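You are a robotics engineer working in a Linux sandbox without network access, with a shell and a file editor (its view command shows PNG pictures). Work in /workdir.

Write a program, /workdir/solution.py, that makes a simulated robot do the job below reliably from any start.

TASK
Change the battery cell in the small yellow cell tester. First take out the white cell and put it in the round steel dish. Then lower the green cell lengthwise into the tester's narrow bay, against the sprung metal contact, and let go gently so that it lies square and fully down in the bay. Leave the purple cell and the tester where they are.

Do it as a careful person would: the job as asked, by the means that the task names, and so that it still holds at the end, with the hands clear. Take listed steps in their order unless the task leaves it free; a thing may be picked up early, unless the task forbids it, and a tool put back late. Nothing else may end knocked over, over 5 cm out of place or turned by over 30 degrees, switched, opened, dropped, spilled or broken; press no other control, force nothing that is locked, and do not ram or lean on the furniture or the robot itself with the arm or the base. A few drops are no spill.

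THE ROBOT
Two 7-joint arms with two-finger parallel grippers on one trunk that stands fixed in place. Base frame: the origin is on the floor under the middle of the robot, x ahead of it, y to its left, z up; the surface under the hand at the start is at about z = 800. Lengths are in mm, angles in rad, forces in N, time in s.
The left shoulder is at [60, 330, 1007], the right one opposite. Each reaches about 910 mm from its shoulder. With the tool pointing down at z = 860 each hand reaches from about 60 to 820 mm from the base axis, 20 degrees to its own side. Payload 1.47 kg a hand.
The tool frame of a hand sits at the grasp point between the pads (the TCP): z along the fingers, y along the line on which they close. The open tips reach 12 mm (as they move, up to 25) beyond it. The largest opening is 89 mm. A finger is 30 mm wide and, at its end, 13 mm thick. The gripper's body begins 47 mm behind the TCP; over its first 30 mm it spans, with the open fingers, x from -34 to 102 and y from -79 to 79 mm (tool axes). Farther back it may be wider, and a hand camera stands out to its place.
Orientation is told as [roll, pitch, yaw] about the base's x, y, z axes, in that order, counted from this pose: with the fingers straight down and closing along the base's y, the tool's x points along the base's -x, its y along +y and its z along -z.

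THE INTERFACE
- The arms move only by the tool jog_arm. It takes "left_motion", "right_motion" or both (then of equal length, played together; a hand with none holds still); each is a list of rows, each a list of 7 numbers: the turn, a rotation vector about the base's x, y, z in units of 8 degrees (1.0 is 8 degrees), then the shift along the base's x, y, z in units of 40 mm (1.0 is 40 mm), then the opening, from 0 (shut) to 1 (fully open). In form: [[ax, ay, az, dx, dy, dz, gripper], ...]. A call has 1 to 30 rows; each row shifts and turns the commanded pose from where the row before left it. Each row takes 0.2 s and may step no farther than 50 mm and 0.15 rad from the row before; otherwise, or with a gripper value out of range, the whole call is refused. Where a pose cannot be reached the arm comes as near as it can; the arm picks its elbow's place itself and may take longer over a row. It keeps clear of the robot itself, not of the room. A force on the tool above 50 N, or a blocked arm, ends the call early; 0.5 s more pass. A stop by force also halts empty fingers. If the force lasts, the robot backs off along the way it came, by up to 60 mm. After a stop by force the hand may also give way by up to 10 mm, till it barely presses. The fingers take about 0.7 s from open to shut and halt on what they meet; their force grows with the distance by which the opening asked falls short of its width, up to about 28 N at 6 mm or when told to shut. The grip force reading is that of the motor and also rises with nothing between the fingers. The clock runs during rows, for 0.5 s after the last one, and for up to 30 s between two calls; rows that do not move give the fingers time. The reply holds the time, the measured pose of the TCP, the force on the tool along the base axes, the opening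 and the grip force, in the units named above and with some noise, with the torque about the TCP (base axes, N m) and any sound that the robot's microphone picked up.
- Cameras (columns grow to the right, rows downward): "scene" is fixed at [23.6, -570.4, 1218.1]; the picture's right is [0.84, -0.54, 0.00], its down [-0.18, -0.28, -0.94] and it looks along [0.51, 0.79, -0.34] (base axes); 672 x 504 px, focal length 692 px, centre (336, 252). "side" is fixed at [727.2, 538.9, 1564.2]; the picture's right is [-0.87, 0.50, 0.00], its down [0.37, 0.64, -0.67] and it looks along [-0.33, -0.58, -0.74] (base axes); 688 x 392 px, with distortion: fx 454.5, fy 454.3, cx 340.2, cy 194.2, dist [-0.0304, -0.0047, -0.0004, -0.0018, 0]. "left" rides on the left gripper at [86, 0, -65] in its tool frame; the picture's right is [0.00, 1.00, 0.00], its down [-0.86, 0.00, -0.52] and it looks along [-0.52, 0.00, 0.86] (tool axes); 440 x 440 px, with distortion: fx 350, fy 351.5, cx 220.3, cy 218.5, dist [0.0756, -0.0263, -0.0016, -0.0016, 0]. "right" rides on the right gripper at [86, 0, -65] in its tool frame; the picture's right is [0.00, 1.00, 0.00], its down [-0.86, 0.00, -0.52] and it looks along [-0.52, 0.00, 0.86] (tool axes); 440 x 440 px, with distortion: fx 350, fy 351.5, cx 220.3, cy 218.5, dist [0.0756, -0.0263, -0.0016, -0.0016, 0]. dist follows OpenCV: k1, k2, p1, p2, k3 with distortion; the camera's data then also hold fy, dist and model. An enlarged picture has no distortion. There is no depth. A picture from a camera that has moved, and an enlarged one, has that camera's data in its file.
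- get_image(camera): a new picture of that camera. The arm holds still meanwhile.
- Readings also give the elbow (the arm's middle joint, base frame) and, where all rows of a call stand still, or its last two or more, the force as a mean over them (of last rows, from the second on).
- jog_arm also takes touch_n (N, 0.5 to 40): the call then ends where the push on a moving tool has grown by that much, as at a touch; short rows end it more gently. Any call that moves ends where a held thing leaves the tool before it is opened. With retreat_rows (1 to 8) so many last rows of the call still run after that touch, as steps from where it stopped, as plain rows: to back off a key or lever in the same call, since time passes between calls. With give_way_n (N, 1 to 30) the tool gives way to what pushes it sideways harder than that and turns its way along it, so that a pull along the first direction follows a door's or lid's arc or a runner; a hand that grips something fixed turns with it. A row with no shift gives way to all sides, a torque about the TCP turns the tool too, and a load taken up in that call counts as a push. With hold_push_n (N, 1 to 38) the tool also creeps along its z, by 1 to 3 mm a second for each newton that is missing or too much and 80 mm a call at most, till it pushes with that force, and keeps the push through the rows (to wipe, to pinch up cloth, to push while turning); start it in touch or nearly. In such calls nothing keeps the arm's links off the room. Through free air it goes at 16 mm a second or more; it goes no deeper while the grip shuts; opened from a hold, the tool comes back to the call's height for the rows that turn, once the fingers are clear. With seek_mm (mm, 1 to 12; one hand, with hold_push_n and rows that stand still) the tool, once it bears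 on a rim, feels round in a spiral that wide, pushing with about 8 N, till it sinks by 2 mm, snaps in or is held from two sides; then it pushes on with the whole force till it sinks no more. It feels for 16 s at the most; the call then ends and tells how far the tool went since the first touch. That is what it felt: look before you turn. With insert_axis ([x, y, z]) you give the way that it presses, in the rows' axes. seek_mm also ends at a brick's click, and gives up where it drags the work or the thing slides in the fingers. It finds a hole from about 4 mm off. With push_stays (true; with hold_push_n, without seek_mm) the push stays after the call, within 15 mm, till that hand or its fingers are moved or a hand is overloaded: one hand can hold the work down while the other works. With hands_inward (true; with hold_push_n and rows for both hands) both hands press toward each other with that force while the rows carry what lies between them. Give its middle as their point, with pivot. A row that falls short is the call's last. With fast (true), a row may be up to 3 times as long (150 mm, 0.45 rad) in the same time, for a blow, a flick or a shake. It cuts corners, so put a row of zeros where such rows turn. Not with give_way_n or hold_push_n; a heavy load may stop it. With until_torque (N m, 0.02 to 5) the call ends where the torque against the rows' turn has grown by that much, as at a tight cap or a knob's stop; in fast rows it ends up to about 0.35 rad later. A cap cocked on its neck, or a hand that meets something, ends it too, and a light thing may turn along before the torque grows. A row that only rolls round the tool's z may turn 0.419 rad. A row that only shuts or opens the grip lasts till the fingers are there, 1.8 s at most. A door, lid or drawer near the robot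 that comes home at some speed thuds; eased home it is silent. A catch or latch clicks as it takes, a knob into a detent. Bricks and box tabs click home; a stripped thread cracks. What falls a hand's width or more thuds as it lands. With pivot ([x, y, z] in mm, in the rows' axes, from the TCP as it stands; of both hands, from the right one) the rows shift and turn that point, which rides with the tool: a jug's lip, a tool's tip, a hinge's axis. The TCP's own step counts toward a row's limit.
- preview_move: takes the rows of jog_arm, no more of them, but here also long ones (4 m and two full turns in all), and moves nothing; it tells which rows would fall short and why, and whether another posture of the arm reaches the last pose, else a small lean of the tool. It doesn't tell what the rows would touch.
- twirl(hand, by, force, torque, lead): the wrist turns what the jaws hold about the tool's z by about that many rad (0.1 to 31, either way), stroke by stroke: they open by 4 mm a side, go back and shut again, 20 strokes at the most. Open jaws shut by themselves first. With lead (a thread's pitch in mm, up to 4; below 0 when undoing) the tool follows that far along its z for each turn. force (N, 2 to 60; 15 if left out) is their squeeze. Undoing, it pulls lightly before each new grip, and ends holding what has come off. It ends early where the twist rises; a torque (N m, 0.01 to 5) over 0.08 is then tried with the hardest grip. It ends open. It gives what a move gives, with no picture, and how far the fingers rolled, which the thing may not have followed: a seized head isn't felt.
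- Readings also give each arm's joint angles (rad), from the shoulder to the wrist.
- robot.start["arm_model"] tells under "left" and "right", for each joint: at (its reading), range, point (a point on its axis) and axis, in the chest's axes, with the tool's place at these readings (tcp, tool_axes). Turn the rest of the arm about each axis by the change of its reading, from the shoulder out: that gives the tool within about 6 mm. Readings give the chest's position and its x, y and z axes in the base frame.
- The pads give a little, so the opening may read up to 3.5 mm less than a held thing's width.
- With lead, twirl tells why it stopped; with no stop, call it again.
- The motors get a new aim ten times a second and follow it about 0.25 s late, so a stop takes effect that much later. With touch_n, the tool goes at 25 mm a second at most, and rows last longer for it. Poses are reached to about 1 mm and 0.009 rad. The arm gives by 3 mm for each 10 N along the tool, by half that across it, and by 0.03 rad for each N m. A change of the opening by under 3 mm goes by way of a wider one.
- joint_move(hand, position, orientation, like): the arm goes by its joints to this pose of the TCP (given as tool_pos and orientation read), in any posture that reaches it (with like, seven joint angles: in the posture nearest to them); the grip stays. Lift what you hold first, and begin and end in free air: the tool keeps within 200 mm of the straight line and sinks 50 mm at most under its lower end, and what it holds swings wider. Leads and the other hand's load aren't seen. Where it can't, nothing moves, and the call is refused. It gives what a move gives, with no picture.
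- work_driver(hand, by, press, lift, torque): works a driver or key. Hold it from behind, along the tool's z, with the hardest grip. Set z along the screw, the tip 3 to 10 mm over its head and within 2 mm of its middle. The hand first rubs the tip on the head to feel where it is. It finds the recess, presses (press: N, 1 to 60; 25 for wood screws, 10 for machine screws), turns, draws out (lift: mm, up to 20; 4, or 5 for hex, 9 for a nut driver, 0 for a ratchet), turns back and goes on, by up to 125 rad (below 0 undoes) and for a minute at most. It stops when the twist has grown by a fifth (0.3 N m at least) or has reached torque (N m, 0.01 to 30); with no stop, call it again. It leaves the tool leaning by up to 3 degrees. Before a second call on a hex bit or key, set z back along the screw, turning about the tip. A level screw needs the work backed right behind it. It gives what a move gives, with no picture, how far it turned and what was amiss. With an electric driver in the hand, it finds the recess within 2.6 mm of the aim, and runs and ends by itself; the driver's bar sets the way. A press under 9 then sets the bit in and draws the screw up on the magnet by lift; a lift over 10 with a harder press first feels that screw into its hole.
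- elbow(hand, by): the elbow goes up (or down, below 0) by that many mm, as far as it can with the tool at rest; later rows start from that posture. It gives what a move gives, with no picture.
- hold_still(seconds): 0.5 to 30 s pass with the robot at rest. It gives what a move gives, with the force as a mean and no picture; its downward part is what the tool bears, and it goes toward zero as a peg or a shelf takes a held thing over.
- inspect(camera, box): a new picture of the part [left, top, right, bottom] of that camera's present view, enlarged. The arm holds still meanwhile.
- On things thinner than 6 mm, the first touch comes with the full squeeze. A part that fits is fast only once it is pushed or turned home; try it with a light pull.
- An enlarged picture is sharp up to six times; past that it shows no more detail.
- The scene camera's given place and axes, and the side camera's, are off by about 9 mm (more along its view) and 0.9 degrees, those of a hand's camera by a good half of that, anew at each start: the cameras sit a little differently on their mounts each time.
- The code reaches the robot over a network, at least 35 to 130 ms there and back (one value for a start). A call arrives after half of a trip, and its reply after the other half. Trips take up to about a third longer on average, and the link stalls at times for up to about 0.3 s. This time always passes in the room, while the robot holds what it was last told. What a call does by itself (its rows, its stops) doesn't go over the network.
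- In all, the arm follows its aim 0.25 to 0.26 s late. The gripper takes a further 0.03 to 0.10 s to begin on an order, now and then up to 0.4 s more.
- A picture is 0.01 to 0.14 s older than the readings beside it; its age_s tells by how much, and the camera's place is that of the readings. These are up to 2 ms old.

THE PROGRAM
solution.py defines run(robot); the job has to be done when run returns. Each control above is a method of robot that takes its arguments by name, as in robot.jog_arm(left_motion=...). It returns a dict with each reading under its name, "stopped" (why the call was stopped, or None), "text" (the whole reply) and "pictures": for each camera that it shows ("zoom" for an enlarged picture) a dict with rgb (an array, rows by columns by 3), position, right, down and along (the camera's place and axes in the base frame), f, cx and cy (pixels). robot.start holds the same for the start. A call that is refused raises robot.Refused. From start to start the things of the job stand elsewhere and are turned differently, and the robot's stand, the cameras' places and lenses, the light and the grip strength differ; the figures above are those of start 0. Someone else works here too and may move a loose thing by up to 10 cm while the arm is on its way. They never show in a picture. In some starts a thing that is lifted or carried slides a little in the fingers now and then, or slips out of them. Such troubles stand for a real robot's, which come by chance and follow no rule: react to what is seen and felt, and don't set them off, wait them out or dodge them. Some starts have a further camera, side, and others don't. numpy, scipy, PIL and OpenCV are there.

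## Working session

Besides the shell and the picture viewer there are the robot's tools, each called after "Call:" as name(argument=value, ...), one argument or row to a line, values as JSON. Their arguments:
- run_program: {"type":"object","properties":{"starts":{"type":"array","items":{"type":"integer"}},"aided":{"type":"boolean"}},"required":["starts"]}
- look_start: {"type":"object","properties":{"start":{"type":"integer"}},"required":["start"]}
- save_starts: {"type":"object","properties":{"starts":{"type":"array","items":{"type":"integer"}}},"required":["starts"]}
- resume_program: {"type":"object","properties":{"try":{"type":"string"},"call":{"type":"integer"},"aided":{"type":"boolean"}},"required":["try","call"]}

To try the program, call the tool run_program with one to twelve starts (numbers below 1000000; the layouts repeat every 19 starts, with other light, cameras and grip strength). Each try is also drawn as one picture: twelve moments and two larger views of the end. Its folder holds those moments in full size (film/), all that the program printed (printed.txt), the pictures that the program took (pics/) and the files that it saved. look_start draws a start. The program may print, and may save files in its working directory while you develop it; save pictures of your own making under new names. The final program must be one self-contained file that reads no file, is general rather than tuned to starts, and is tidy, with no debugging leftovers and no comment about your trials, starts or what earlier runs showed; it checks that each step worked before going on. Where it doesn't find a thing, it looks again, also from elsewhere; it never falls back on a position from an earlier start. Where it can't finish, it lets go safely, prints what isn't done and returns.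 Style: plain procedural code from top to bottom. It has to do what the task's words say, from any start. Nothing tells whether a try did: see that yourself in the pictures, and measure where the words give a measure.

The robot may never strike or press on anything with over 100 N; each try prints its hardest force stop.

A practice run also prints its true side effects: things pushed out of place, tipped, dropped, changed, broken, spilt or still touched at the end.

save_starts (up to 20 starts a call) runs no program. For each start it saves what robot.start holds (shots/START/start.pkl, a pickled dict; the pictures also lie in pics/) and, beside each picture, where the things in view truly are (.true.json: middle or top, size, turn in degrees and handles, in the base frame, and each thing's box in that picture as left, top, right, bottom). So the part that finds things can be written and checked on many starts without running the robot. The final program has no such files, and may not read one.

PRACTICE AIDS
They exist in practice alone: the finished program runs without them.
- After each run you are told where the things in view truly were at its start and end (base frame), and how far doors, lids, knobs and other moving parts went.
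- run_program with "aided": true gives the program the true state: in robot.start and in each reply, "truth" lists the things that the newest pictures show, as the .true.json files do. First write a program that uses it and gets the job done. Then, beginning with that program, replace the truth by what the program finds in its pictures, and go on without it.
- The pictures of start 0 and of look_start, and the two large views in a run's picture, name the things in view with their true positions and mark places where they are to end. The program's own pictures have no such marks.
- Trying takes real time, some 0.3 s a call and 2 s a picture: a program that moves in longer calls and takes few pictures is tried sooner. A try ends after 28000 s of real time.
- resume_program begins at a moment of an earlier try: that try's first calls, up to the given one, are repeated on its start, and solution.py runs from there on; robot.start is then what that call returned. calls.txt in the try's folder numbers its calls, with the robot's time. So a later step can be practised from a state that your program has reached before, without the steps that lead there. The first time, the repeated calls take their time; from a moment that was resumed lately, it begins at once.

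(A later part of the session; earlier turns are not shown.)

```bash
cd /workdir && ls && cat mk.sh && wc -l src/*.py && cat src/a_head.py src/b_see.py
```

```text
__pycache__
dev
mk.sh
mont.py
pics
runs
shots
solution.py
src
start0
tr.py
#!/bin/bash
# mk.sh [extra files]: build solution.py from the parts
cd /workdir && cat src/a_head.py src/b_see.py src/c_move.py src/d_task.py "$@" > solution.py && python -m py_compile solution.py && wc -l solution.py
  139 src/a_head.py
  299 src/b_see.py
  331 src/c_move.py
  238 src/d_task.py
 1007 total
"""Change the cell in the yellow tester, with the left arm and its hand camera.

Lengths are in mm and angles in degrees. A pose of the hand is [x, y, z, roll, pitch, yaw].
"""
from types import SimpleNamespace

import cv2
import numpy as np
from scipy.interpolate import RegularGridInterpolator
from scipy.ndimage import map_coordinates
from scipy.optimize import least_squares
from scipy.spatial import cKDTree
from scipy.spatial.transform import Rotation

UP = np.array([0.0, 0.0, 1.0])
RAISE = np.array([0.0, 0.0, 1.0, 0.0, 0.0, 0.0])
ATTEMPTS = 15

# The left arm and its hand.
SHOULDER = np.array([60.0, 330.0, 1007.0])
WRIST_BACK, WRIST_ASIDE, ARM_REACH = 247.0, 76.0, 640.0
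ELBOW_OUT_JOINTS = [0.6, 0.2, -0.1, 1.5, 0.0, 1.6, -2.4]
LEAST_YAW = -15.0
RIGHT_HAND_REST = np.array([330.0, -380.0, 1100.0])
TOOL_AT_ZERO = np.diag([-1.0, 1.0, -1.0])
CAMERA_PLACE = np.array([86.5, 0.0, -65.5])
CAMERA_AXES = np.array([[0, 1, 0], [-0.856, 0, -0.517], [-0.517, 0, 0.856]])
PICTURE = 440
FULL_OPENING = 89.0
FINGER_HALF_WIDTH, FINGER_THICKNESS, FINGERTIP = 15.0, 13.0, 25.3
TURNING_ROOM = 130.0
# Points on the outline of the open fingers, their links, the hand's body and its camera, in the tool's axes.
HAND_OUTLINE = np.array([(x, side * y, z) for side in (-1, 1) for x, y, z in [
    (0, 57, 10), (0, 87, -50), (0, 87, -85), (37, 52, -45), (-37, 52, -45), (37, 52, -140), (-37, 52, -140),
    (-57, 15, -80), (70, 15, -80), (108, 15, -55)]])
# A held cell's axis lies this far beyond the TCP; with less than the least depth the tips land on the bay's rails.
GRIP_DEPTH, LEAST_DEPTH = 23.0, 22.3

# Grasps by the sides and by the ends, best first: turn against the cell, offset of the cell along the tool's x,
# opening, and depth of the cell's axis beyond the TCP.
SIDE_GRASPS = [(0, 0, 30, GRIP_DEPTH)] + [(0, offset, 22, GRIP_DEPTH) for offset in (0, 12, -12, 24, -24)]
END_GRASPS = [(turn, offset, 60, 20.0) for turn in (90, 75, 105) for offset in (0, 6, -6, 11, -11)]
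GRASPS = [(turn + back, *rest) for turn, *rest in SIDE_GRASPS + END_GRASPS for back in (0, 180)]
# Views of the tester for calibrating the camera: yaw, tilt, distance, and how far to its side the camera aims.
CALIBRATION_VIEWS = [(10, 0, 280, 0), (10, -25, 170, 0), (10, -18, 170, 50), (90, 0, 170, 55), (90, 0, 170, -55),
                     (90, 40, 170, 0), (170, 30, 170, 50), (170, 30, 170, -50)]

# The bench, the height allowed for large things on it, its colour, heights of the TCP, and a grid of places to search.
BENCH, TALL = 800.0, 180.0
WOOD_COLOUR = np.array([1.0, 0.85, 0.68])
OVER_TESTER_HEIGHT, CARRY_HEIGHT, FREE_HEIGHT = 70.0, 88.0, 200.0
SURVEY_STEP = 1.5
SEARCH_GRID = [(540, 50), (420, -60), (440, 210), (620, -70), (620, 280), (330, 80), (720, 130)]

# The cells. Stations run along the axis toward the + end; a part is (colour weights, from, to).
CELL_RADIUS, CELL_HALF = 7.05, 25.2
LABEL_START, LABEL_END, BAND_END = -24.2, 14.7, 23.1
GREEN = SimpleNamespace(name="green", parts=[((-1, 1, 0), LABEL_START, LABEL_END), ((-0.3, 0, 1), LABEL_END, BAND_END)])
WHITE = SimpleNamespace(name="white", parts=[((-0.5, 0, 1), -23.9, 23.9)])

# The tester: across the bay, along it from the fixed + contact, and above the deck.
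DECK = 16.0
CASE_MIDDLE, CASE_HALF = np.array([-9.2, 25.7, 0.0]), np.array([37.5, 45.0])
DISPLAY_MIDDLE, DISPLAY_SIZE = np.array([-31.2, 40.6, 1.75]), np.array([16.15, 44.15, 0.0])
DISPLAY_CORNERS = np.array([[-1, -1, 0], [-1, 1, 0], [1, 1, 0], [1, -1, 0]]) * DISPLAY_SIZE / 2
DISPLAY_COLOUR = np.array([1.0, 1.08, 1.01])
CONTACTS = np.array([(u, v, 0.0) for u in range(-10, 11, 2) for v in (-3, 0, 48, 52, 56, 60, 62)])
SEAT = np.array([0.0, CELL_HALF, CELL_RADIUS])
BAY_VIEW = np.array([0.0, 42.0, 0.0])
# The way of the + nub into the bay: gap to the fixed contact, height, and slope of the cell.
NUB_APPROACH = [(3.5, 25, 18), (3.5, 10, 18), (0.3, 10, 18)]
NUB_SWING = [(0, 10, 16), (-0.4, 9.8, 14), (-0.8, 9.5, 12), (-0.8, 9.3, 10), (-0.6, 9.1, 8), (0, 9, 6),
             (0.4, 8.8, 4), (0.6, 8.6, 2), (0.6, 8.5, 0)]
NUB_DOWN = [(0.6, 2, 0)]

# The dish, above the bench.
DISH_RADIUS, DISH_RIM, DISH_FLOOR, DISH_FLOOR_RADIUS = 73.5, 42.0, 14.0, 55.0


# ---------------------------------------------------------------- geometry

def heading(yaw):
    return np.array([np.cos(np.radians(yaw)), np.sin(np.radians(yaw)), 0.0])


def bearing(vector):
    return np.degrees(np.arctan2(vector[1], vector[0]))


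def tool_axes(angles):
    return Rotation.from_euler("xyz", angles, degrees=True).as_matrix() @ TOOL_AT_ZERO


def tester_axes(tester):
    """A tester pose is the foot of its fixed contact and its turn; these are its axes as rows."""
    return np.array([heading(tester[3]), heading(tester[3] + 90), UP])


def from_tester(tester, points):
    return tester[:3] + points @ tester_axes(tester)


def to_tester(tester, points):
    return (points - tester[:3]) @ tester_axes(tester).T


def mounted(view, mount):
    """The view with its camera placed by a correction of the mount: a shift and a turn."""
    view = SimpleNamespace(**vars(view))
    view.origin = view.place + view.axes @ (CAMERA_PLACE + mount[:3])
    view.rows = CAMERA_AXES @ (view.axes @ Rotation.from_rotvec(mount[3:]).as_matrix()).T
    return view


def project(view, points):
    seen = (points - view.origin) @ view.rows.T
    return view.centre + view.f * seen[..., :2] / np.maximum(seen[..., 2:], 1.0)


def on_plane(view, pixels, height):
    flat = (pixels - view.centre) / view.f
    rays = np.concatenate([flat, np.ones_like(flat[..., :1])], axis=-1) @ view.rows
    return view.origin + rays * (height - view.origin[2]) / np.minimum(rays[..., 2:], -0.05)


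def in_picture(pixels):
    return (pixels.min(axis=-1) > 3) & (pixels.max(axis=-1) < PICTURE - 4)


def level_grid(middle, half, step):
    ticks = np.arange(-half, half + step / 2, step)
    x, y = np.meshgrid(ticks, ticks)
    return middle + np.dstack([x, y, 0 * x])


def cell_surface(middle, axis, front, stations, angles):
    """Points on a cell's side at these stations and angles round from the direction `front`."""
    ring = np.cos(angles)[..., None] * front + np.sin(angles)[..., None] * np.cross(axis, front)
    return middle + stations[..., None] * axis + CELL_RADIUS * ring


# ---------------------------------------------------------------- reading pictures

def colours_at(view, points):
    """Red, green and blue that the picture shows at a grid of points."""
    pixels = project(view, points).astype(np.float32)
    return np.moveaxis(cv2.remap(view.rgb, pixels, None, cv2.INTER_LINEAR, borderMode=cv2.BORDER_REPLICATE), 2, 0)


def wood_colour(view):
    """Colour of the wood as shares of its red, from the less blue of the well exposed pixels in a view of the bench."""
    colours = view.rgb[(view.rgb[..., 0] > 60) & (view.rgb.max(axis=2) < view.washed_out)]
    shares = colours / colours[:, :1]
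    return np.median(shares[shares[:, 2] < np.percentile(shares[:, 2], 20) + 0.08], axis=0)


def edge_offsets(image, pixels, normals, reach):
    """Along each outward normal: where the image falls most steeply, and how steeply."""
    steps = np.arange(-reach, reach + 0.1, 0.25)
    probes = pixels[:, None] + steps[:, None] * normals[:, None]
    values = map_coordinates(image, [probes[..., 1], probes[..., 0]], order=1, mode="nearest")
    fall = -np.gradient(values, 0.25, axis=1)
    strength = fall.max(axis=1)
    near = np.abs(steps - steps[fall.argmax(axis=1), None]) < 2.5
    weights = np.clip(fall - 0.4 * strength[:, None], 0, None) * near + 1e-9
    return weights @ steps / weights.sum(axis=1), strength


def morph(image, operation, pixels):
    size = 2 * int(pixels / 2) + 1
    disc = cv2.getStructuringElement(cv2.MORPH_ELLIPSE, (size, size))
    return cv2.morphologyEx(image.astype(np.uint8), operation, disc)


def blobs(mask, least):
    """Pixel lists of the mask's connected parts, largest first."""
    _, labels, stats, _ = cv2.connectedComponentsWithStats(mask.astype(np.uint8), connectivity=4)
    order = 1 + np.argsort(-stats[1:, cv2.CC_STAT_AREA])
    return [np.argwhere(labels == k)[:, ::-1] for k in order if stats[k, cv2.CC_STAT_AREA] >= least]


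def footprint(view, pixels, height):
    """Middle, length, width and direction of the rectangle that pixels cover on a level plane."""
    outline = on_plane(view, cv2.convexHull(pixels.astype(np.int32))[:, 0].astype(float), height)
    middle, (length, width), angle = cv2.minAreaRect(outline[:, :2].astype(np.float32))
    if length < width:
        length, width, angle = width, length, angle + 90
    return np.r_[middle, height], length, width, angle


def spot_case(bot, view):
    """Middle of the tester's yellow case, or None."""
    red, green, blue = np.moveaxis(view.rgb, 2, 0)
    yellow = (blue < 0.58 * green) & (green > 0.55 * red) & (green < 1.02 * red) & (blue < 0.5 * red) & (red > 60)
    for pixels in blobs(morph(morph(yellow, cv2.MORPH_OPEN, 3), cv2.MORPH_CLOSE, 7), 300):
        middle, length, width, _ = footprint(view, pixels, bot.bench + DECK)
        if 55 < length < 140 and 30 < width < 120:
            return middle
    return None


def sharpen_corners(image, corners, reach):
    """Corners of a bright quadrangle from lines fitted to its edges, and how far the edges scatter."""
    lines, scatter = [], 0.0
    for start, end in zip(np.roll(corners, 1, axis=0), corners):
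        normal = np.array([end[1] - start[1], start[0] - end[0]]) / np.linalg.norm(end - start)
        normal *= np.sign(normal @ (start - corners.mean(axis=0)))
        pixels = np.linspace(start, end, 40)[4:-4]
        offsets, _ = edge_offsets(image, pixels, np.tile(normal, (len(pixels), 1)), reach)
        pixels = pixels + offsets[:, None] * normal
        dx, dy, x, y = cv2.fitLine(pixels.astype(np.float32), cv2.DIST_WELSCH, 0.5, 0.01, 0.01).ravel()
        lines.append([-dy, dx, dy * x - dx * y])
        scatter = max(scatter, np.percentile(np.abs((pixels - [x, y]) @ [-dy, dx]), 70))
    crossings = np.cross(lines, np.roll(lines, -1, axis=0))
    return crossings[:, :2] / crossings[:, 2:], scatter


def spot_display(bot, view):
    """The tester's display: its corner pixels, its colour and the tester pose that they give; or None."""
    case = spot_case(bot, view)
    if case is None:
        return None
    height = bot.bench + DECK + DISPLAY_MIDDLE[2]
    red, green, blue = np.moveaxis(view.rgb, 2, 0)
    for level in (190, 150, 110, 80, 55):
        for pixels in blobs((green > 0.9 * red) & (blue > 0.62 * green) & (green > level), 500):
            middle, length, width, angle = footprint(view, pixels, height)
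            if not (36 < length < 54 and 12.5 < width < 20 and 10 < np.linalg.norm(middle - case) < 42):
                continue
            turn = angle + (90 if heading(angle + 90) @ (case - middle) > 0 else -90)
            outline = DISPLAY_CORNERS * [width / DISPLAY_SIZE[0], length / DISPLAY_SIZE[1], 0]
            corners = project(view, from_tester(np.r_[middle, turn], outline))
            for reach in (4, 2.5):
                corners, scatter = sharpen_corners(green, corners, reach)
            places = on_plane(view, corners, height)
            across, along = np.sign(DISPLAY_CORNERS[:, :2]).T @ places
            stretch = np.linalg.norm(along) / np.linalg.norm(across) * DISPLAY_SIZE[0] / DISPLAY_SIZE[1]
            if scatter < 0.35 and abs(stretch - 1) < 0.035 and in_picture(corners).all():
                turn = bearing(along) - 90
                tester = np.r_[from_tester(np.r_[places.mean(axis=0), turn], -DISPLAY_MIDDLE), turn]
                colour = np.median(view.rgb[pixels[:, 1], pixels[:, 0]], axis=0)
                return SimpleNamespace(view=view, corners=corners, colour=colour, tester=tester)
    return None


def spot_dish(bot, view):
    """Middle of the dish's floor, found as a grey disc with bench round its rim; or None."""
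    middle = on_plane(view, view.centre, bot.bench + DISH_RIM)
    grid = level_grid(middle, int(0.9 * np.linalg.norm(view.origin - middle)), 1.0)
    red, green, blue = colours_at(view, grid) + 1
    red = np.maximum(red, (red > view.washed_out) * green / bot.wood[1])
    grey = np.clip((blue / red - bot.wood[2] - 0.055) / 0.04, -1, 1)
    grey *= in_picture(project(view, grid)) & (red > 45)
    radius = np.linalg.norm(level_grid(np.zeros(3), 85, 1.0), axis=2) - DISH_RADIUS
    inside, rim, outside = (
        cv2.filter2D(grey, -1, zone / zone.sum(), borderType=cv2.BORDER_CONSTANT)
        for zone in (radius < 0, np.abs(radius + 4) < 4, np.abs(radius - 6) < 4))
    best = np.unravel_index(np.argmax(inside + rim - 2 * outside), grey.shape)
    if min(inside[best], rim[best]) < max(0.1, outside[best] + 0.72) or outside[best] > -0.2:
        return None
    return np.r_[grid[best][:2], bot.bench + DISH_FLOOR]


def dish_holds_cell(view, dish):
    """Whether a cell's black print shows on the smooth floor of the dish."""
    step = 0.4
    middle = dish + 12 * UP
    grid = level_grid(middle, 60, step)
    light = colours_at(view, grid).mean(axis=0)
    marks = morph(light, cv2.MORPH_BLACKHAT, 4 / step) > 0.1 * light + 4
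    inside = np.linalg.norm(grid - middle, axis=2) < DISH_FLOOR_RADIUS - 5
    return (marks & inside).sum() * step ** 2 > 20


def cell_outline(view, middle, axis, first, last):
    """Pixels on the outline of a cell's side between two stations, and their outward normals."""
    front = view.origin - middle
    front = front - (front @ axis) * axis
    limit = np.arccos(min(0.5, CELL_RADIUS / np.linalg.norm(front)))
    front = front / np.linalg.norm(front)
    arc = np.linspace(-0.75, 0.75, 15) * limit
    run = np.arange(first + 1.5, last - 1.0, 1.5)
    stations = np.r_[np.full(len(arc), first), np.full(len(arc), last), run, run]
    angles = np.r_[arc, arc, np.full(len(run), -limit), np.full(len(run), limit)]
    on_arc = np.arange(len(angles)) < 2 * len(arc)
    outline, onward, inward = project(view, cell_surface(
        middle, axis, front,
        np.array([stations, stations + 0.1 * ~on_arc, np.where(on_arc, (first + last) / 2, stations)]),
        np.array([angles, angles + 0.01 * on_arc, angles * on_arc])))
    normals = (onward - outline)[:, ::-1] * [1, -1] / np.linalg.norm(onward - outline, axis=1, keepdims=True)
    return outline, normals * np.sign((normals * (outline - inward)).sum(axis=1, keepdims=True))


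def fit_cell(views, kind, middle, axis, slack, reaches=(3.0, 1.5, 0.8)):
    """Fit a cell to its edges in the views; slack is how far its height may differ from the guess."""
    side = np.cross(UP, axis)
    swing = np.array([side, np.cross(axis, side)]) / np.linalg.norm(side)
    parts = [(view, view.rgb @ np.float32(colour), first, last) for view in views for colour, first, last in kind.parts]
    scale = views[0].f / np.linalg.norm(views[0].origin - middle)

    def pose(x):
        turned = axis + x[3:] @ swing / CELL_HALF
        return middle + x[:3], turned / np.linalg.norm(turned)

    def misses(x, edges, normals, clear):
        pixels = np.vstack([cell_outline(view, *pose(x), first, last)[0] for view, _, first, last in parts])
        return np.r_[((pixels - edges) * normals).sum(axis=1)[clear] / scale, 0.3 * x[[2, 4]] / slack]

    x = np.zeros(5)
    for reach in reaches:
        found = []
        for view, image, first, last in parts:
            pixels, normals = cell_outline(view, *pose(x), first, last)
            offsets, strength = edge_offsets(image, pixels, normals, max(3.0, reach * scale))
            found.append((pixels + offsets[:, None] * normals, normals, (strength > 4) & in_picture(pixels)))
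        edges, normals, clear = map(np.concatenate, zip(*found))
        fit = least_squares(misses, x, args=(edges, normals, clear), loss="soft_l1", f_scale=reach / 10, max_nfev=12)
        x = fit.x
    cell = SimpleNamespace(match=(np.abs(fit.fun[:-2]) < 0.2 + 0.6 / scale).sum() / len(clear))
    cell.middle, cell.axis = pose(x)
    return cell


def is_green(red, green, blue):
    return (green - red > 0.12 * (green + red) + 4) & (green > 1.12 * blue)


def over_tester(bot, places):
    return (np.abs(to_tester(bot.tester, places) - CASE_MIDDLE)[..., :2] < CASE_HALF).all(axis=-1)


def resting_height(bot, place):
    """Height of the axis of a cell that lies level at this place."""
    if over_tester(bot, place):
        return bot.bench + DECK + CELL_RADIUS
    if np.linalg.norm((place - bot.dish)[:2]) < DISH_FLOOR_RADIUS:
        return bot.bench + DISH_FLOOR + CELL_RADIUS
    return bot.bench + CELL_RADIUS


def label_masks(view, kind):
    red, green, blue = np.moveaxis(view.rgb, 2, 0)
    if kind is GREEN:
        return [is_green(red, green, blue)]
    pale = (blue > 0.86 * red) & (blue < 1.15 * red) & (np.abs(green - red) < 0.045 * red + 1)
    return [pale & (green > level) for level in (75, 120, 170, 45)] + [pale & (blue > 0.96 * red) & (green > 120)]


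def on_pale_thing(bot, view, pixels):
    """Whether a patch is the tester's display or a part of the dish."""
    display = to_tester(bot.tester, footprint(view, pixels, bot.bench + DECK)[0]) - DISPLAY_MIDDLE
    dish = footprint(view, pixels, bot.bench + DISH_RIM)[0] - bot.dish
    return np.hypot(*display[:2]) < 4 or np.hypot(*dish[:2]) < DISH_RADIUS + 2


def spot_cells(bot, view, kind, near):
    """Rough middles and axes of the patches that could be this cell's label, nearest first."""
    _, first, last = kind.parts[0]
    on_deck = bot.bench + DECK + CELL_RADIUS
    scale = view.f / np.linalg.norm(view.origin - on_plane(view, view.centre, on_deck))
    guesses = []
    for mask in label_masks(view, kind):
        solid = morph(morph(mask, cv2.MORPH_CLOSE, 4 * scale), cv2.MORPH_OPEN, 4.5 * scale)
        for pixels in blobs(solid, 90 * scale ** 2):
            height = resting_height(bot, footprint(view, pixels, on_deck)[0])
            middle, length, width, angle = footprint(view, pixels, height)
            axis = heading(angle)
            overhang = CELL_RADIUS * (middle - view.origin) @ axis / (view.origin[2] - height)
            if not (0.6 < length / (last - first + abs(overhang)) < 1.35 and 6 < width < 26):
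                continue
            if not in_picture(pixels).all() or kind is WHITE and on_pale_thing(bot, view, pixels):
                continue
            middle = middle - axis * overhang / 2
            if kind is GREEN and silver_at(view, middle, -axis) > silver_at(view, middle, axis):
                axis = -axis
            middle = middle - axis * (first + last) / 2
            if all(np.linalg.norm(middle - other) > 10 for other, _ in guesses):
                guesses.append((middle, axis))
    return sorted(guesses, key=lambda guess: np.linalg.norm(guess[0] - near))


def silver_at(view, label_middle, way):
    """How much the picture looks like a green cell's silver + band just beyond this end of its label."""
    stations, angles = np.meshgrid(np.linspace(21, 26.5, 6), np.linspace(-0.9, 0.9, 9))
    red, _, blue = colours_at(view, cell_surface(label_middle, way, UP, stations, angles))
    return np.percentile(blue - 0.6 * red, 65)


def label_ends(view, depth):
    """Stations at which the label of a held green cell seems to end, were its axis at this depth; or None."""
    stations, angles = np.meshgrid(np.arange(-42, 30, 0.1), np.linspace(-0.45, 0.45, 9))
    surface = cell_surface(view.place + depth * view.axes[:, 2], view.axes[:, 0], -view.axes[:, 2], stations, angles)
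    red, green, blue = colours_at(view, surface)
    label = np.flatnonzero(is_green(red, green, blue).mean(axis=0) > 0.5)
    if len(label) < 100 or label[0] < 15 or label[-1] > stations.shape[1] - 16:
        return None
    rise = np.gradient((green - red).mean(axis=0))
    ends = []
    for index, sign in ((label[0], 1), (label[-1], -1)):
        near = slice(index - 12, index + 13)
        weights = np.clip(sign * rise[near] - 0.4 * (sign * rise[near]).max(), 1e-9, None)
        ends.append(weights @ stations[0, near] / weights.sum())
    return np.array(ends)


def survey(bot, view, middle, half):
    """A grid on the bench round a place, where the view shows bare wood, and where the tester and the dish stand."""
    grid = level_grid(np.r_[middle[:2], bot.bench], half, SURVEY_STEP)
    red, green, blue = colours_at(view, grid) + 1
    greener, bluer = green / red - bot.wood[1], blue / red - bot.wood[2]
    light = red / (np.median(view.rgb[..., 0]) + 1)
    # Wide surveys must catch clear glass and grey walls in the shade; close ones must let the wood's sheen pass.
    sheen = 0.09 * np.minimum(light, 1) ** 2 + 0.01 if half > 100 else 0.125
    taken = (greener > 0.08) | (greener < -0.15) | (bluer > sheen) | (light < 0.28)
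    bare = (morph(taken & (red < view.washed_out), cv2.MORPH_OPEN, 5) == 0) & in_picture(project(view, grid))
    return grid, bare, over_tester(bot, grid) | (np.linalg.norm((grid - bot.dish)[..., :2], axis=2) < DISH_RADIUS + 14)


def clutter(bot, view, middle, half):
    """Points of the bench round a place that aren't free."""
    grid, bare, known = survey(bot, view, middle, half)
    return grid[known | ~bare]


def is_on_bench(bot, view, place):
    """Whether a good share of what is round a place is bench, tester or dish, unlike on another appliance."""
    _, bare, known = survey(bot, view, place, 45)
    return np.mean(bare | known) > 0.33


def map_tall_things(bot, view, middle):
    """A function of places on the bench: their distance from the large things in the view, below 0 inside them."""
    grid, bare, known = survey(bot, view, middle, 180)
    taken = morph(~(bare | known) & in_picture(project(view, grid)), cv2.MORPH_CLOSE, 28 / SURVEY_STEP)
    large = morph(morph(taken, cv2.MORPH_OPEN, 48 / SURVEY_STEP), cv2.MORPH_DILATE, 20 / SURVEY_STEP) & taken
    outside, inside = (SURVEY_STEP * cv2.distanceTransform(mask, cv2.DIST_L2, 5) for mask in (1 - large, large))
    distance = np.minimum(outside, 200.0) - inside
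    return RegularGridInterpolator((grid[0, :, 0], grid[:, 0, 1]), distance.T, bounds_error=False, fill_value=200)
```

```bash
cd /workdir && cat src/c_move.py src/d_task.py
```

```text
# ---------------------------------------------------------------- moving the hand

def note_reading(bot, reply):
    bot.measured = np.r_[reply["left_tool_pos"], np.degrees(reply["left_orientation"])]
    bot.measured[5] = bot.pose[5] + (bot.measured[5] - bot.pose[5] + 180) % 360 - 180
    bot.width = reply["left_gripper_width"]


def holding(bot):
    return bot.opening == 0 and bot.width > 8


def facing(yaw, tilt=0.0):
    """Angles of the hand, with the yaw in the range that the wrist covers; a tilt below 0 lowers the camera's side."""
    return np.array([0.0, tilt, (yaw - LEAST_YAW) % 360 + LEAST_YAW])


def overreach(pose):
    """How much farther from the shoulder the wrist would be than the arm can take it."""
    wrist = (pose[:3] - SHOULDER) @ tool_axes(pose[3:]) - [0, 0, WRIST_BACK]
    return max(0.0, np.hypot(np.hypot(*wrist[:2]) - WRIST_ASIDE, wrist[2]) - ARM_REACH)


def aim(point, target, angles, roll=True, pitch=True, least_lean=0):
    """Pose that puts a point of the tool on a target; it leans toward the shoulder where the reach demands it."""
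    inward = heading(bearing(SHOULDER - target))
    bend = np.array([roll * -heading(angles[2] + 90) @ inward, pitch * heading(angles[2]) @ inward, 0])
    for lean in range(least_lean, 40):
        pose = np.r_[target - tool_axes(angles + lean * bend) @ point, angles + lean * bend]
        if not overreach(pose):
            break
    return pose


def hand_room(bot, pose):
    """How far the hand at this pose stays from the large things round the cell that was examined last."""
    points = pose[:3] + HAND_OUTLINE @ tool_axes(pose[3:]).T
    return np.maximum(bot.tall_things(points[:, :2]), points[:, 2] - bot.bench - TALL).min()


def follow(bot, poses, step=30.0, rest=2, **options):
    """Take the hand through poses in steps of this length; whether it got to the last one."""
    path = [bot.pose]
    for pose in poses:
        change = pose - path[-1]
        count = np.ceil(max(1, np.linalg.norm(change[:3]) / step, np.linalg.norm(change[3:]) / 6.6))
        path.extend(np.linspace(path[-1], pose, int(count) + 1)[1:])
    path.extend(path[-1:] * rest)
    for first in range(1, len(path), 30):
        rows = []
        for pose in path[first:first + 30]:
            turn = Rotation.from_matrix(tool_axes(pose[3:]) @ tool_axes(bot.pose[3:]).T).as_rotvec(degrees=True)
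            rows.append(np.r_[turn / 8, (pose - bot.pose)[:3] / 40, bot.opening / FULL_OPENING].round(6).tolist())
            bot.pose = pose
        reply = bot.robot.jog_arm(left_motion=rows, **options)
        note_reading(bot, reply)
        miss = bot.measured - bot.pose
        if reply["stopped"] or np.linalg.norm(miss) > 6:
            bot.pose = bot.measured
            if reply["stopped"] and not options and "left the tool" not in reply["stopped"]:
                raise RuntimeError("the arm met an obstacle")
            return False
    if rest and np.linalg.norm(reply["left_ft_force"]) < 1.5:
        # The robot's own aim isn't reported: keep the reckoning of it close to the readings.
        bot.pose = bot.pose + miss * [0.3, 0.3, 0.3, 0.2, 0.2, 0.2]
    return True


def set_opening(bot, opening):
    bot.opening = opening
    follow(bot, [bot.pose], rest=3)


def trim(bot, pose):
    """Nudge the hand, which moves in steps of about 1 mm, until it reads close to a pose."""
    for _ in range(8):
        miss = (pose - bot.measured)[:3]
        if np.hypot(*miss[:2]) <= 1.0 and abs(miss[2]) <= 0.4:
            return
        follow(bot, [bot.pose + np.r_[0.5 * miss, 0, 0, 0]], rest=0)


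def glide(bot, poses, step, **options):
    """Go straight from pose to pose, leaning on the way where the reach demands it."""
    way = [bot.pose]
    for pose in poses:
        change = pose - way[-1]
        count = 1 + int(max(np.linalg.norm(change[:3]) / 90, np.linalg.norm(change[3:]) / 19.5))
        way.extend(np.linspace(way[-1], pose, count + 1)[1:])
    return follow(bot, [aim(np.zeros(3), between[:3], between[3:]) for between in way[1:]], step, **options)


def no_lower(pose, height):
    return pose + RAISE * max(0.0, height - pose[2])


def carry(bot, pose):
    """Lift the held cell clear and take it, in the same motion, to a pose or to the carrying height above it."""
    clear = bot.bench + (OVER_TESTER_HEIGHT if over_tester(bot, bot.pose[:3]) else CARRY_HEIGHT)
    lift = [no_lower(bot.pose, height) for height in np.arange(clear, bot.pose[2] + 3, -10)[::-1]]
    end = no_lower(pose, bot.bench + CARRY_HEIGHT)
    # Beside large things there is no room for the camera to swing round: come away from them first.
    away = [np.r_[end[:3], bot.pose[3:]]] if bot.tall_things(bot.pose[:2]) < TURNING_ROOM else []
    return glide(bot, lift + away + [end], 20)


def travel(bot, pose, opening=FULL_OPENING):
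    """Go to a pose over the things on the bench; an empty hand takes this opening on the way and feels its way down."""
    if holding(bot):
        return carry(bot, pose)
    far = np.hypot(*(pose - bot.pose)[:2]) > 60 or abs(pose[5] - bot.pose[5]) > 30
    clear = bot.bench + (FREE_HEIGHT if far else OVER_TESTER_HEIGHT)
    if bot.pose[2] < clear - 5:
        glide(bot, [no_lower(bot.pose, clear)], 20)
    bot.opening = opening
    if far and not glide(bot, [no_lower(pose, clear)], 30):
        return False
    if far and pose[2] >= clear or glide(bot, [pose], 10, touch_n=4):
        return True
    glide(bot, [bot.pose + 15 * RAISE], 10)
    return False


def lower(bot, pose, slow):
    """Feel the way down to a pose, slowly over the last stretch; whether it got there without a touch."""
    return (follow(bot, [pose + slow * RAISE], step=4, rest=0, touch_n=2.5)
            and follow(bot, [pose], step=1.5, touch_n=2.5))


def release(bot):
    set_opening(bot, bot.width + 9)
    follow(bot, [bot.pose + 30 * RAISE], step=8)


def get_ready(bot):
    """Take the right hand out of the way, and the left arm into a posture in which the wrist can turn all round."""
    way = RIGHT_HAND_REST - bot.robot.start["right_tool_pos"]
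    count = int(np.linalg.norm(way) / 30) + 1
    bot.robot.jog_arm(right_motion=[[0, 0, 0, *(way / count / 40).tolist(), 1]] * count)
    for x, y in SEARCH_GRID:
        bot.pose = viewpoint(np.array([x, y, bot.bench]), 10, 12, 380)
        try:
            reply = bot.robot.joint_move(hand="left", position=bot.pose[:3].tolist(),
                                         orientation=np.radians(bot.pose[3:]).tolist(), like=ELBOW_OUT_JOINTS)
        except bot.robot.Refused:
            continue
        note_reading(bot, reply)
        bot.pose = bot.measured
        return
    note_reading(bot, bot.robot.start)
    bot.pose = bot.measured


# ---------------------------------------------------------------- looking

def viewpoint(target, yaw, tilt, distance):
    """Pose from which the camera has a target in the middle of its picture."""
    return aim(CAMERA_PLACE + distance * CAMERA_AXES[2], target, facing(yaw, tilt))


def look(bot, target, half):
    """A view, free of distortion and colour cast, of what lies within `half` of a target."""
    lens = bot.robot.start["pictures"]["left"]
    view = mounted(SimpleNamespace(place=bot.measured[:3], axes=tool_axes(bot.measured[3:]), f=lens["f"],
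                                   centre=np.array([lens["cx"], lens["cy"]])), bot.mount)
    size = int(min(PICTURE, 2 * half * view.f / np.linalg.norm(target - view.origin)))
    left, top = np.clip(project(view, target) - size / 2, 0, PICTURE - size).astype(int).tolist()
    picture = bot.robot.inspect(camera="left", box=[left, top, left + size, top + size])["pictures"]["zoom"]
    view.f, view.centre = picture["f"], np.array([picture["cx"], picture["cy"]])
    balanced = np.minimum(picture["rgb"] / bot.white, 255 / bot.white.max())
    view.rgb, view.washed_out = cv2.GaussianBlur(balanced.astype(np.float32), (0, 0), 0.8), 250 / bot.white.max()
    return view


def look_at(bot, target, yaw, tilt, distance, half):
    travel(bot, viewpoint(target, yaw, tilt, distance))
    return look(bot, target, half)


def search_plan(bot, last_seen):
    """Places and yaws for wide views: where a thing was last seen, then all over the bench, each from two sides."""
    places = [np.array([x, y, bot.bench]) for x, y in SEARCH_GRID]
    first = places.pop(0) if last_seen is None else np.r_[last_seen[:2], bot.bench]
    places.sort(key=lambda place: np.linalg.norm(place - first))
    return [(first, 10), (first, 90)] + [(place, yaw) for yaw in (10, 90) for place in places]


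def find_tester(bot):
    """Look round for the tester and note roughly how it lies; the wide view that showed it."""
    for place, yaw in search_plan(bot, bot.tester):
        overview = look_at(bot, place, yaw, 12, 380, 380)
        case = spot_case(bot, overview)
        display = None if case is None else spot_display(bot, look_at(bot, case, yaw, 0, 280, 100))
        if display:
            bot.tester = display.tester
            return overview
    raise RuntimeError("the tester wasn't found")


def corner_misses(unknowns, displays):
    corners = from_tester(unknowns[6:], DISPLAY_MIDDLE + DISPLAY_CORNERS)
    return np.ravel([project(mounted(display.view, unknowns[:6]), corners) - display.corners for display in displays])


def calibrate(bot):
    """Find the tester and, from views of its display, the camera's mount, the bench's height and the colour cast."""
    bot.white = wood_colour(look_at(bot, np.r_[SEARCH_GRID[0], bot.bench], 10, 12, 380, 380)) / WOOD_COLOUR
    for _ in range(3):
        overview = find_tester(bot)
        displays = []
        for yaw, tilt, distance, aside in CALIBRATION_VIEWS:
            case = from_tester(bot.tester, CASE_MIDDLE)
            travel(bot, viewpoint(case + aside * heading(yaw + 90), yaw, tilt, distance))
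            display = spot_display(bot, look(bot, case, 62))
            if display:
                displays.append(display)
                bot.tester = display.tester
        if len(displays) < 5:
            continue
        fit = least_squares(corner_misses, np.r_[bot.mount, bot.tester], args=(displays,), x_scale="jac")
        if np.sqrt(np.mean(fit.fun ** 2)) < 1.5:
            bot.mount, bot.tester, bot.bench = fit.x[:6], fit.x[6:], fit.x[8] - DECK
            least_glare = min((display.colour for display in displays), key=np.sum)
            cast = least_glare / least_glare[0] / DISPLAY_COLOUR
            bot.white, bot.wood = bot.white * cast, wood_colour(overview) / cast
            return
    raise RuntimeError("the views of the tester don't agree")


def look_at_bay(bot, tilt):
    return look_at(bot, from_tester(bot.tester, BAY_VIEW), bot.tester[3] + 90, tilt, 165, 62)


def measure_tester(bot):
    """Measure the tester's pose afresh for the cell in the hand, and look round for it if it has gone."""
    for _ in range(3):
        for tilt in (0, 10, -8):
            display = spot_display(bot, look_at_bay(bot, tilt))
            if not holding(bot):
                return
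            if display:
                moved = np.linalg.norm((display.tester - bot.tester)[:2])
                bot.tester = display.tester
                if moved < 8:
                    return
        find_tester(bot)
    raise RuntimeError("the tester couldn't be measured")


def find_dish(bot):
    """Look round for the dish; the middle of its floor, once a nearer view from another side has shown it too."""
    for place, yaw in search_plan(bot, bot.dish):
        dish = spot_dish(bot, look_at(bot, place, yaw, 12, 380, 380))
        dish = None if dish is None else spot_dish(bot, look_at(bot, dish, 90 if yaw < 90 else 10, 10, 240, 240))
        if dish is not None:
            return dish
    raise RuntimeError("the dish wasn't found")


def measure_dish(bot, yaw, tilt, distance):
    """Measure the dish's place afresh from above it, and look round for it if it has gone; the view of it."""
    for _ in range(4):
        before = bot.dish
        view = look_at(bot, before, yaw, tilt, distance, 105)
        dish = spot_dish(bot, view)
        bot.dish = find_dish(bot) if dish is None else dish
        if np.linalg.norm(bot.dish - before) < 8:
            return view
    raise RuntimeError("the dish couldn't be measured")


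def look_closely(bot, target, yaw, tilt, half):
    """A view from close by, or from above the large things where they leave the hand no room."""
    for distance in (167, 310, 380):
        if hand_room(bot, viewpoint(target, yaw, tilt, distance)) > 12:
            break
    return look_at(bot, target, yaw, tilt, distance, half)


def examine(bot, kind, middle, axis):
    """Survey the bench round a cell, then measure it from above and along its axis; None if it isn't there."""
    bot.overview = look_at(bot, middle, 10, 12, 310, 310)
    bot.tall_things = map_tall_things(bot, bot.overview, middle)
    yaw = bearing(-axis) if kind is GREEN else (bearing(axis) - LEAST_YAW) % 180 + LEAST_YAW
    above = look_closely(bot, middle, yaw, 25, 66)
    guesses = spot_cells(bot, above, kind, middle)
    if not guesses:
        return None
    cell = fit_cell([above], kind, *guesses[0], 0.02)
    if kind is WHITE and cell.axis @ heading(yaw) > 0:
        cell.axis = -cell.axis
    along = look_closely(bot, cell.middle, bearing(-cell.axis), 0, 62)
    cell = fit_cell([above, along], kind, cell.middle, cell.axis, 10, (6, 3, 1.5, 0.8))
    height = cell.middle[2] - resting_height(bot, cell.middle)
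    if cell.match < 0.5 or height < -3:
        return None
    level = abs(height) < 1.5 and abs(cell.axis[2]) < 0.06
    if level:
        cell = fit_cell([along], kind, cell.middle - height * UP, heading(bearing(cell.axis)), 0.02, (1.5, 0.8))
    cell.level, cell.view = level, above
    return cell


def find_cell(bot, kind):
    """Look for a cell, first where it was last seen or held, and measure it."""
    for place, yaw in search_plan(bot, bot.last_place.get(kind.name)):
        overview = look_at(bot, place, yaw, 12, 310, 310)
        for middle, axis in spot_cells(bot, overview, kind, place)[:5]:
            cell = is_on_bench(bot, overview, middle) and examine(bot, kind, middle, axis)
            if cell:
                bot.last_place[kind.name] = cell.middle
                return cell
    raise RuntimeError(f"the {kind.name} cell wasn't found")


def label_in_hand(bot, depth):
    label = bot.measured[:3] + tool_axes(bot.measured[3:]) @ [-4, 0, depth - CELL_RADIUS]
    return label_ends(look(bot, label, 40), depth)


def place_in_hand(bot, grip):
    """The held cell's middle in the tool's axes, from how its label has moved since the grasp; or None."""
    ends = label_in_hand(bot, grip.middle[2]) if holding(bot) else None
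    if ends is None:
        return None
    camera = CAMERA_PLACE + bot.mount[:3]
    nearer = np.ptp(grip.ends) / np.ptp(ends)
    seen = camera + nearer * ([ends[1], 0, grip.middle[2] - CELL_RADIUS] - camera)
    return np.array([grip.middle[0] + seen[0] - grip.ends[1], 0, seen[2] + CELL_RADIUS])


# ---------------------------------------------------------------- handling the cells

def obstacles_round(bot, cell, view, half):
    """Points round a cell that the fingertips have to keep off."""
    points = from_tester(bot.tester, CONTACTS)
    if resting_height(bot, cell.middle) > bot.bench + CELL_RADIUS:
        return points
    taken = clutter(bot, view, cell.middle, half)
    behind = on_plane(view, project(view, cell.middle), bot.bench)
    along, across, _ = np.abs((taken - behind) @ tool_axes([0, 0, bearing(cell.axis)])).T
    return np.vstack([points, taken[(along > CELL_HALF + 5) | (across > CELL_RADIUS + 3)]])


def finger_room(pose, depth, opening, obstacles, floor):
    """How far the fingertips stay from the obstacles, less a penalty where a lean makes them meet the floor early."""
    axes, half_span = tool_axes(pose[3:]), opening / 2 + FINGER_THICKNESS
    tips = pose[:3] + (depth + FINGERTIP - GRIP_DEPTH) * axes[:, 2]
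    x, y, _ = np.abs((obstacles - tips) @ tool_axes([0, 0, pose[5]])).T
    early = max(0.0, floor - tips[2] + np.abs(axes[2, :2]) @ [FINGER_HALF_WIDTH, half_span])
    room = min(np.maximum(x - FINGER_HALF_WIDTH, y - half_span).min(), 3)
    return room - 1.5 * early - 20 * (depth + early > FINGERTIP)


def is_awkward(grasp):
    """Whether a grasp is askew or holds only one end of the cell."""
    return grasp[0] % 90 != 0 or abs(grasp[1]) > 12


def choose_grasp(bot, cell):
    """The best of the grasps not yet in vain here that leaves fingers and hand room, and the pose for it."""
    obstacles = obstacles_round(bot, cell, cell.view, 54)
    target = np.r_[cell.middle[:2], resting_height(bot, cell.middle)]
    in_vain = [grasp for grasp, place in bot.failed_grasps if np.linalg.norm(place - cell.middle) < 6]
    choices = []
    for rank, grasp in enumerate(GRASPS):
        turn, offset, opening, depth = grasp
        failures = sum((old[0] == turn) + (old == grasp) for old in in_vain)
        drawback = 0.05 * rank + 4 * (is_awkward(grasp) + failures) + 6 * (turn % 90 != 0)
        for lean in (0, 8, 14, 19, 23, 27):
            pose = aim([offset, 0, depth], target, facing(bearing(-cell.axis) + turn), roll=False, least_lean=lean)
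            room = finger_room(pose, depth, opening, obstacles, target[2] - CELL_RADIUS)
            room += np.interp(hand_room(bot, pose), [-50, 3, 12], [-100, 4, 7]) - overreach(pose)
            choices.append((room - 0.2 * abs(pose[4]) - drawback, grasp, pose))
    merit, grasp, pose = max(choices, key=lambda choice: choice[0])
    if merit < -45:
        raise RuntimeError("the cell lies where the hand can't get at it")
    return grasp, pose


def draw_clear(bot, cell):
    """Slide the held cell over the bench toward its freer side, halfway to the next thing; whether there was room."""
    way = heading(bot.pose[5])
    offsets = obstacles_round(bot, cell, bot.overview, 130) - cell.middle
    ahead = offsets[np.abs(offsets @ np.cross(UP, way)) < bot.width / 2 + FINGER_THICKNESS + 6] @ way
    run = max((side * np.min(side * ahead[side * ahead > 14], initial=130) / 2 for side in (-1, 1)), key=abs)
    if abs(run) < 20 or resting_height(bot, cell.middle) > bot.bench + CELL_RADIUS:
        return False
    follow(bot, [bot.measured + 2.5 * RAISE], step=2)
    follow(bot, [bot.pose + np.r_[run * way, 0, 0, 0]], step=4, touch_n=5)
    release(bot)
    return True


def grasp_cell(bot, kind):
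    """Find a cell and shut the fingers on it; how it is gripped, or None. A weak grip only draws the cell clear."""
    cell = find_cell(bot, kind)
    grasp, pose = choose_grasp(bot, cell)
    turn, offset, opening, _ = grasp
    lean = abs(pose[4])
    weak = is_awkward(grasp) or offset != 0 and lean > 10
    if travel(bot, pose - np.r_[53 * tool_axes(pose[3:])[:, 2], 0, 0, 0], opening):
        free = lower(bot, pose + 0.5 * RAISE, 5)
        if free and lean < 10:
            trim(bot, pose)
        square = free and cell.level and turn == offset == 0 and lean < 2
        middle = (cell.middle - bot.measured[:3]) @ tool_axes(bot.measured[3:]) * [1, 0, 1]
        if middle[2] < FINGERTIP - 0.5:
            set_opening(bot, 0)
            if holding(bot):
                return None if weak and draw_clear(bot, cell) else SimpleNamespace(middle=middle, square=square)
            set_opening(bot, opening)
    bot.failed_grasps.append((grasp, cell.middle))
    return None


def set_down(bot, place):
    """Lower the held cell onto a surface at this place and let go; whether it met the surface there."""
    pose = aim([0, 0, GRIP_DEPTH + CELL_RADIUS], place, bot.pose[3:] * UP)
    if not carry(bot, pose) or lower(bot, pose - 8 * RAISE, 14):
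        return False
    if not holding(bot) or bot.measured[2] > pose[2] + 20:
        return False
    release(bot)
    return True


def set_aside(bot):
    """Lay the held cell on the nearest stretch of bare bench."""
    middle = on_plane(bot.overview, bot.overview.centre, bot.bench)
    places = level_grid(middle, 130, 10).reshape(-1, 3)
    room, _ = cKDTree(clutter(bot, bot.overview, middle, 190)).query(places)
    room = np.minimum(np.minimum(room, 60), bot.tall_things(places[:, :2]) - 60)
    way = np.linalg.norm(places - bot.measured[:3], axis=1) + 0.6 * np.linalg.norm(places - SHOULDER, axis=1)
    if not set_down(bot, places[np.argmax(room - 0.03 * way)]) and holding(bot):
        raise RuntimeError("there is no room to lay the cell down")


def move_white_to_dish(bot):
    """Carry the white cell to the dish until it is seen lying there."""
    bot.last_place["white"] = from_tester(bot.tester, SEAT)
    for _ in range(ATTEMPTS):
        if not grasp_cell(bot, WHITE):
            continue
        for _ in range(3):
            if holding(bot) and carry(bot, viewpoint(bot.dish, 90, 0, 165)):
                measure_dish(bot, 90, 0, 165)
                if holding(bot):
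                    set_down(bot, bot.dish)
        if holding(bot):
            raise RuntimeError("the dish's floor wasn't reached")
        bot.last_place["white"] = bot.measured[:3]
        if any(dish_holds_cell(measure_dish(bot, yaw, 20, 200), bot.dish) for yaw in (90, 10)):
            return
    raise RuntimeError("the white cell couldn't be moved")


def nub_poses(bot, middle, steps):
    """Poses of the hand that take the + nub of the held cell through these steps into the bay."""
    return [aim(middle + [CELL_HALF, 0, 0], from_tester(bot.tester, np.array([0, gap, height])),
                facing(bot.tester[3] + 90, -slope), pitch=False) for gap, height, slope in steps]


def press_home(bot):
    """Press the cell down into the bay, lightly, with the shut fingertips."""
    seat = from_tester(bot.tester, SEAT)
    pose = aim([0, 0, FINGERTIP + CELL_RADIUS], seat, facing(bot.tester[3] + 90), pitch=False)
    if travel(bot, pose + 35 * RAISE):
        set_opening(bot, 0)
        if follow(bot, [pose + 10 * RAISE], step=4, rest=0, touch_n=4):
            follow(bot, [pose - 4 * RAISE], step=0.6, touch_n=6)
        follow(bot, [pose + 35 * RAISE], step=8)


def lower_into_bay(bot, grip):
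    """Set the + end at the fixed contact, swing the - end down the sprung one, and let go once the cell is down."""
    if not carry(bot, viewpoint(from_tester(bot.tester, BAY_VIEW), bot.tester[3] + 90, 0, 165)):
        return
    measure_tester(bot)
    if not holding(bot) or not follow(bot, nub_poses(bot, grip.middle, NUB_APPROACH[:1]), step=10):
        return
    middle = place_in_hand(bot, grip)
    if middle is None or np.abs(middle - [0, 0, GRIP_DEPTH]).max() > 3.5:
        return
    if (follow(bot, nub_poses(bot, middle, NUB_APPROACH), step=3, touch_n=4)
            and follow(bot, nub_poses(bot, middle, NUB_SWING), step=3, touch_n=6)):
        follow(bot, nub_poses(bot, middle, NUB_DOWN), step=0.5, touch_n=2.5)
        if holding(bot):
            release(bot)
            bot.left_proud = middle[2] < LEAST_DEPTH


def ends_in_bay(bot):
    """The two ends of the green cell's axis in the tester's axes, or None if it doesn't lie along the bay."""
    views = [look_at_bay(bot, 0)]
    display = spot_display(bot, views[0])
    if display:
        bot.tester = display.tester
    seat = from_tester(bot.tester, SEAT)
    views += [look_at(bot, seat, bot.tester[3] + yaw, tilt, 165, 50) for yaw, tilt in ((90, 25), (10, -12))]
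    cell = fit_cell(views, GREEN, seat, -heading(bot.tester[3] + 90), 10, (6, 3, 1.5, 0.8))
    ends = to_tester(bot.tester, cell.middle + np.outer([1, -1], CELL_HALF * cell.axis))
    inside = (np.abs(ends - SEAT + [[0, CELL_HALF, 0], [0, -CELL_HALF, 0]]) < [3.5, 3, 8]).all()
    return ends if cell.match > 0.6 and inside else None


def green_is_seated(bot):
    """Look whether the cell lies square and fully down in the bay; press it home if it stands proud there."""
    for presses in range(3):
        ends = ends_in_bay(bot)
        if ends is None:
            return False
        if not bot.left_proud and ends[:, 2].max() < CELL_RADIUS + 0.6 + 0.3 * presses:
            return np.ptp(ends[:, 0]) < 3
        press_home(bot)
        bot.left_proud = False
    return False


def fit_for_bay(grip):
    """Whether the grip is square and the label showed in the hand where it was expected."""
    return grip.ends is not None and np.abs(grip.ends - grip.middle[0] - [LABEL_START, LABEL_END]).max() < 2


def move_green_to_bay(bot):
    """Carry the green cell to the bay until it is seen seated; a poor grip is mended by way of the bench."""
    for _ in range(ATTEMPTS):
        grip = grasp_cell(bot, GREEN)
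        if not grip:
            continue
        grip.ends = label_in_hand(bot, grip.middle[2]) if grip.square else None
        if fit_for_bay(grip):
            lower_into_bay(bot, grip)
        if holding(bot):
            set_aside(bot)
        bot.last_place["green"] = bot.measured[:3]
        if np.hypot(*(to_tester(bot.tester, bot.measured[:3]) - SEAT)[:2]) < 30 and green_is_seated(bot):
            return
    raise RuntimeError("the green cell couldn't be seated")


def withdraw(bot):
    """Put down whatever the hand still holds, gently, and take the hand clear."""
    if holding(bot):
        lower(bot, bot.pose + RAISE * (bot.bench + FINGERTIP - bot.pose[2]), 0)
        release(bot)
    travel(bot, viewpoint(np.r_[SEARCH_GRID[0], bot.bench], 10, 12, 380))


def run(robot):
    bot = SimpleNamespace(robot=robot, opening=FULL_OPENING, width=FULL_OPENING, mount=np.zeros(6), white=np.ones(3),
                          bench=BENCH, tester=None, dish=None, last_place={}, failed_grasps=[], left_proud=False)
    to_do = ["put the white cell in the dish", "seat the green cell in the tester's bay"]
    try:
        get_ready(bot)
        calibrate(bot)
        bot.dish = find_dish(bot)
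        move_white_to_dish(bot)
        to_do.pop(0)
        move_green_to_bay(bot)
        print("Done: the white cell is in the dish and the green cell is seated in the bay.")
    except (RuntimeError, ValueError, robot.Refused) as trouble:
        print(f"Not done: {'; '.join(to_do)} ({trouble}).")
    try:
        withdraw(bot)
    except (RuntimeError, robot.Refused) as trouble:
        print(f"Not done: take the hand clear ({trouble}).")
```

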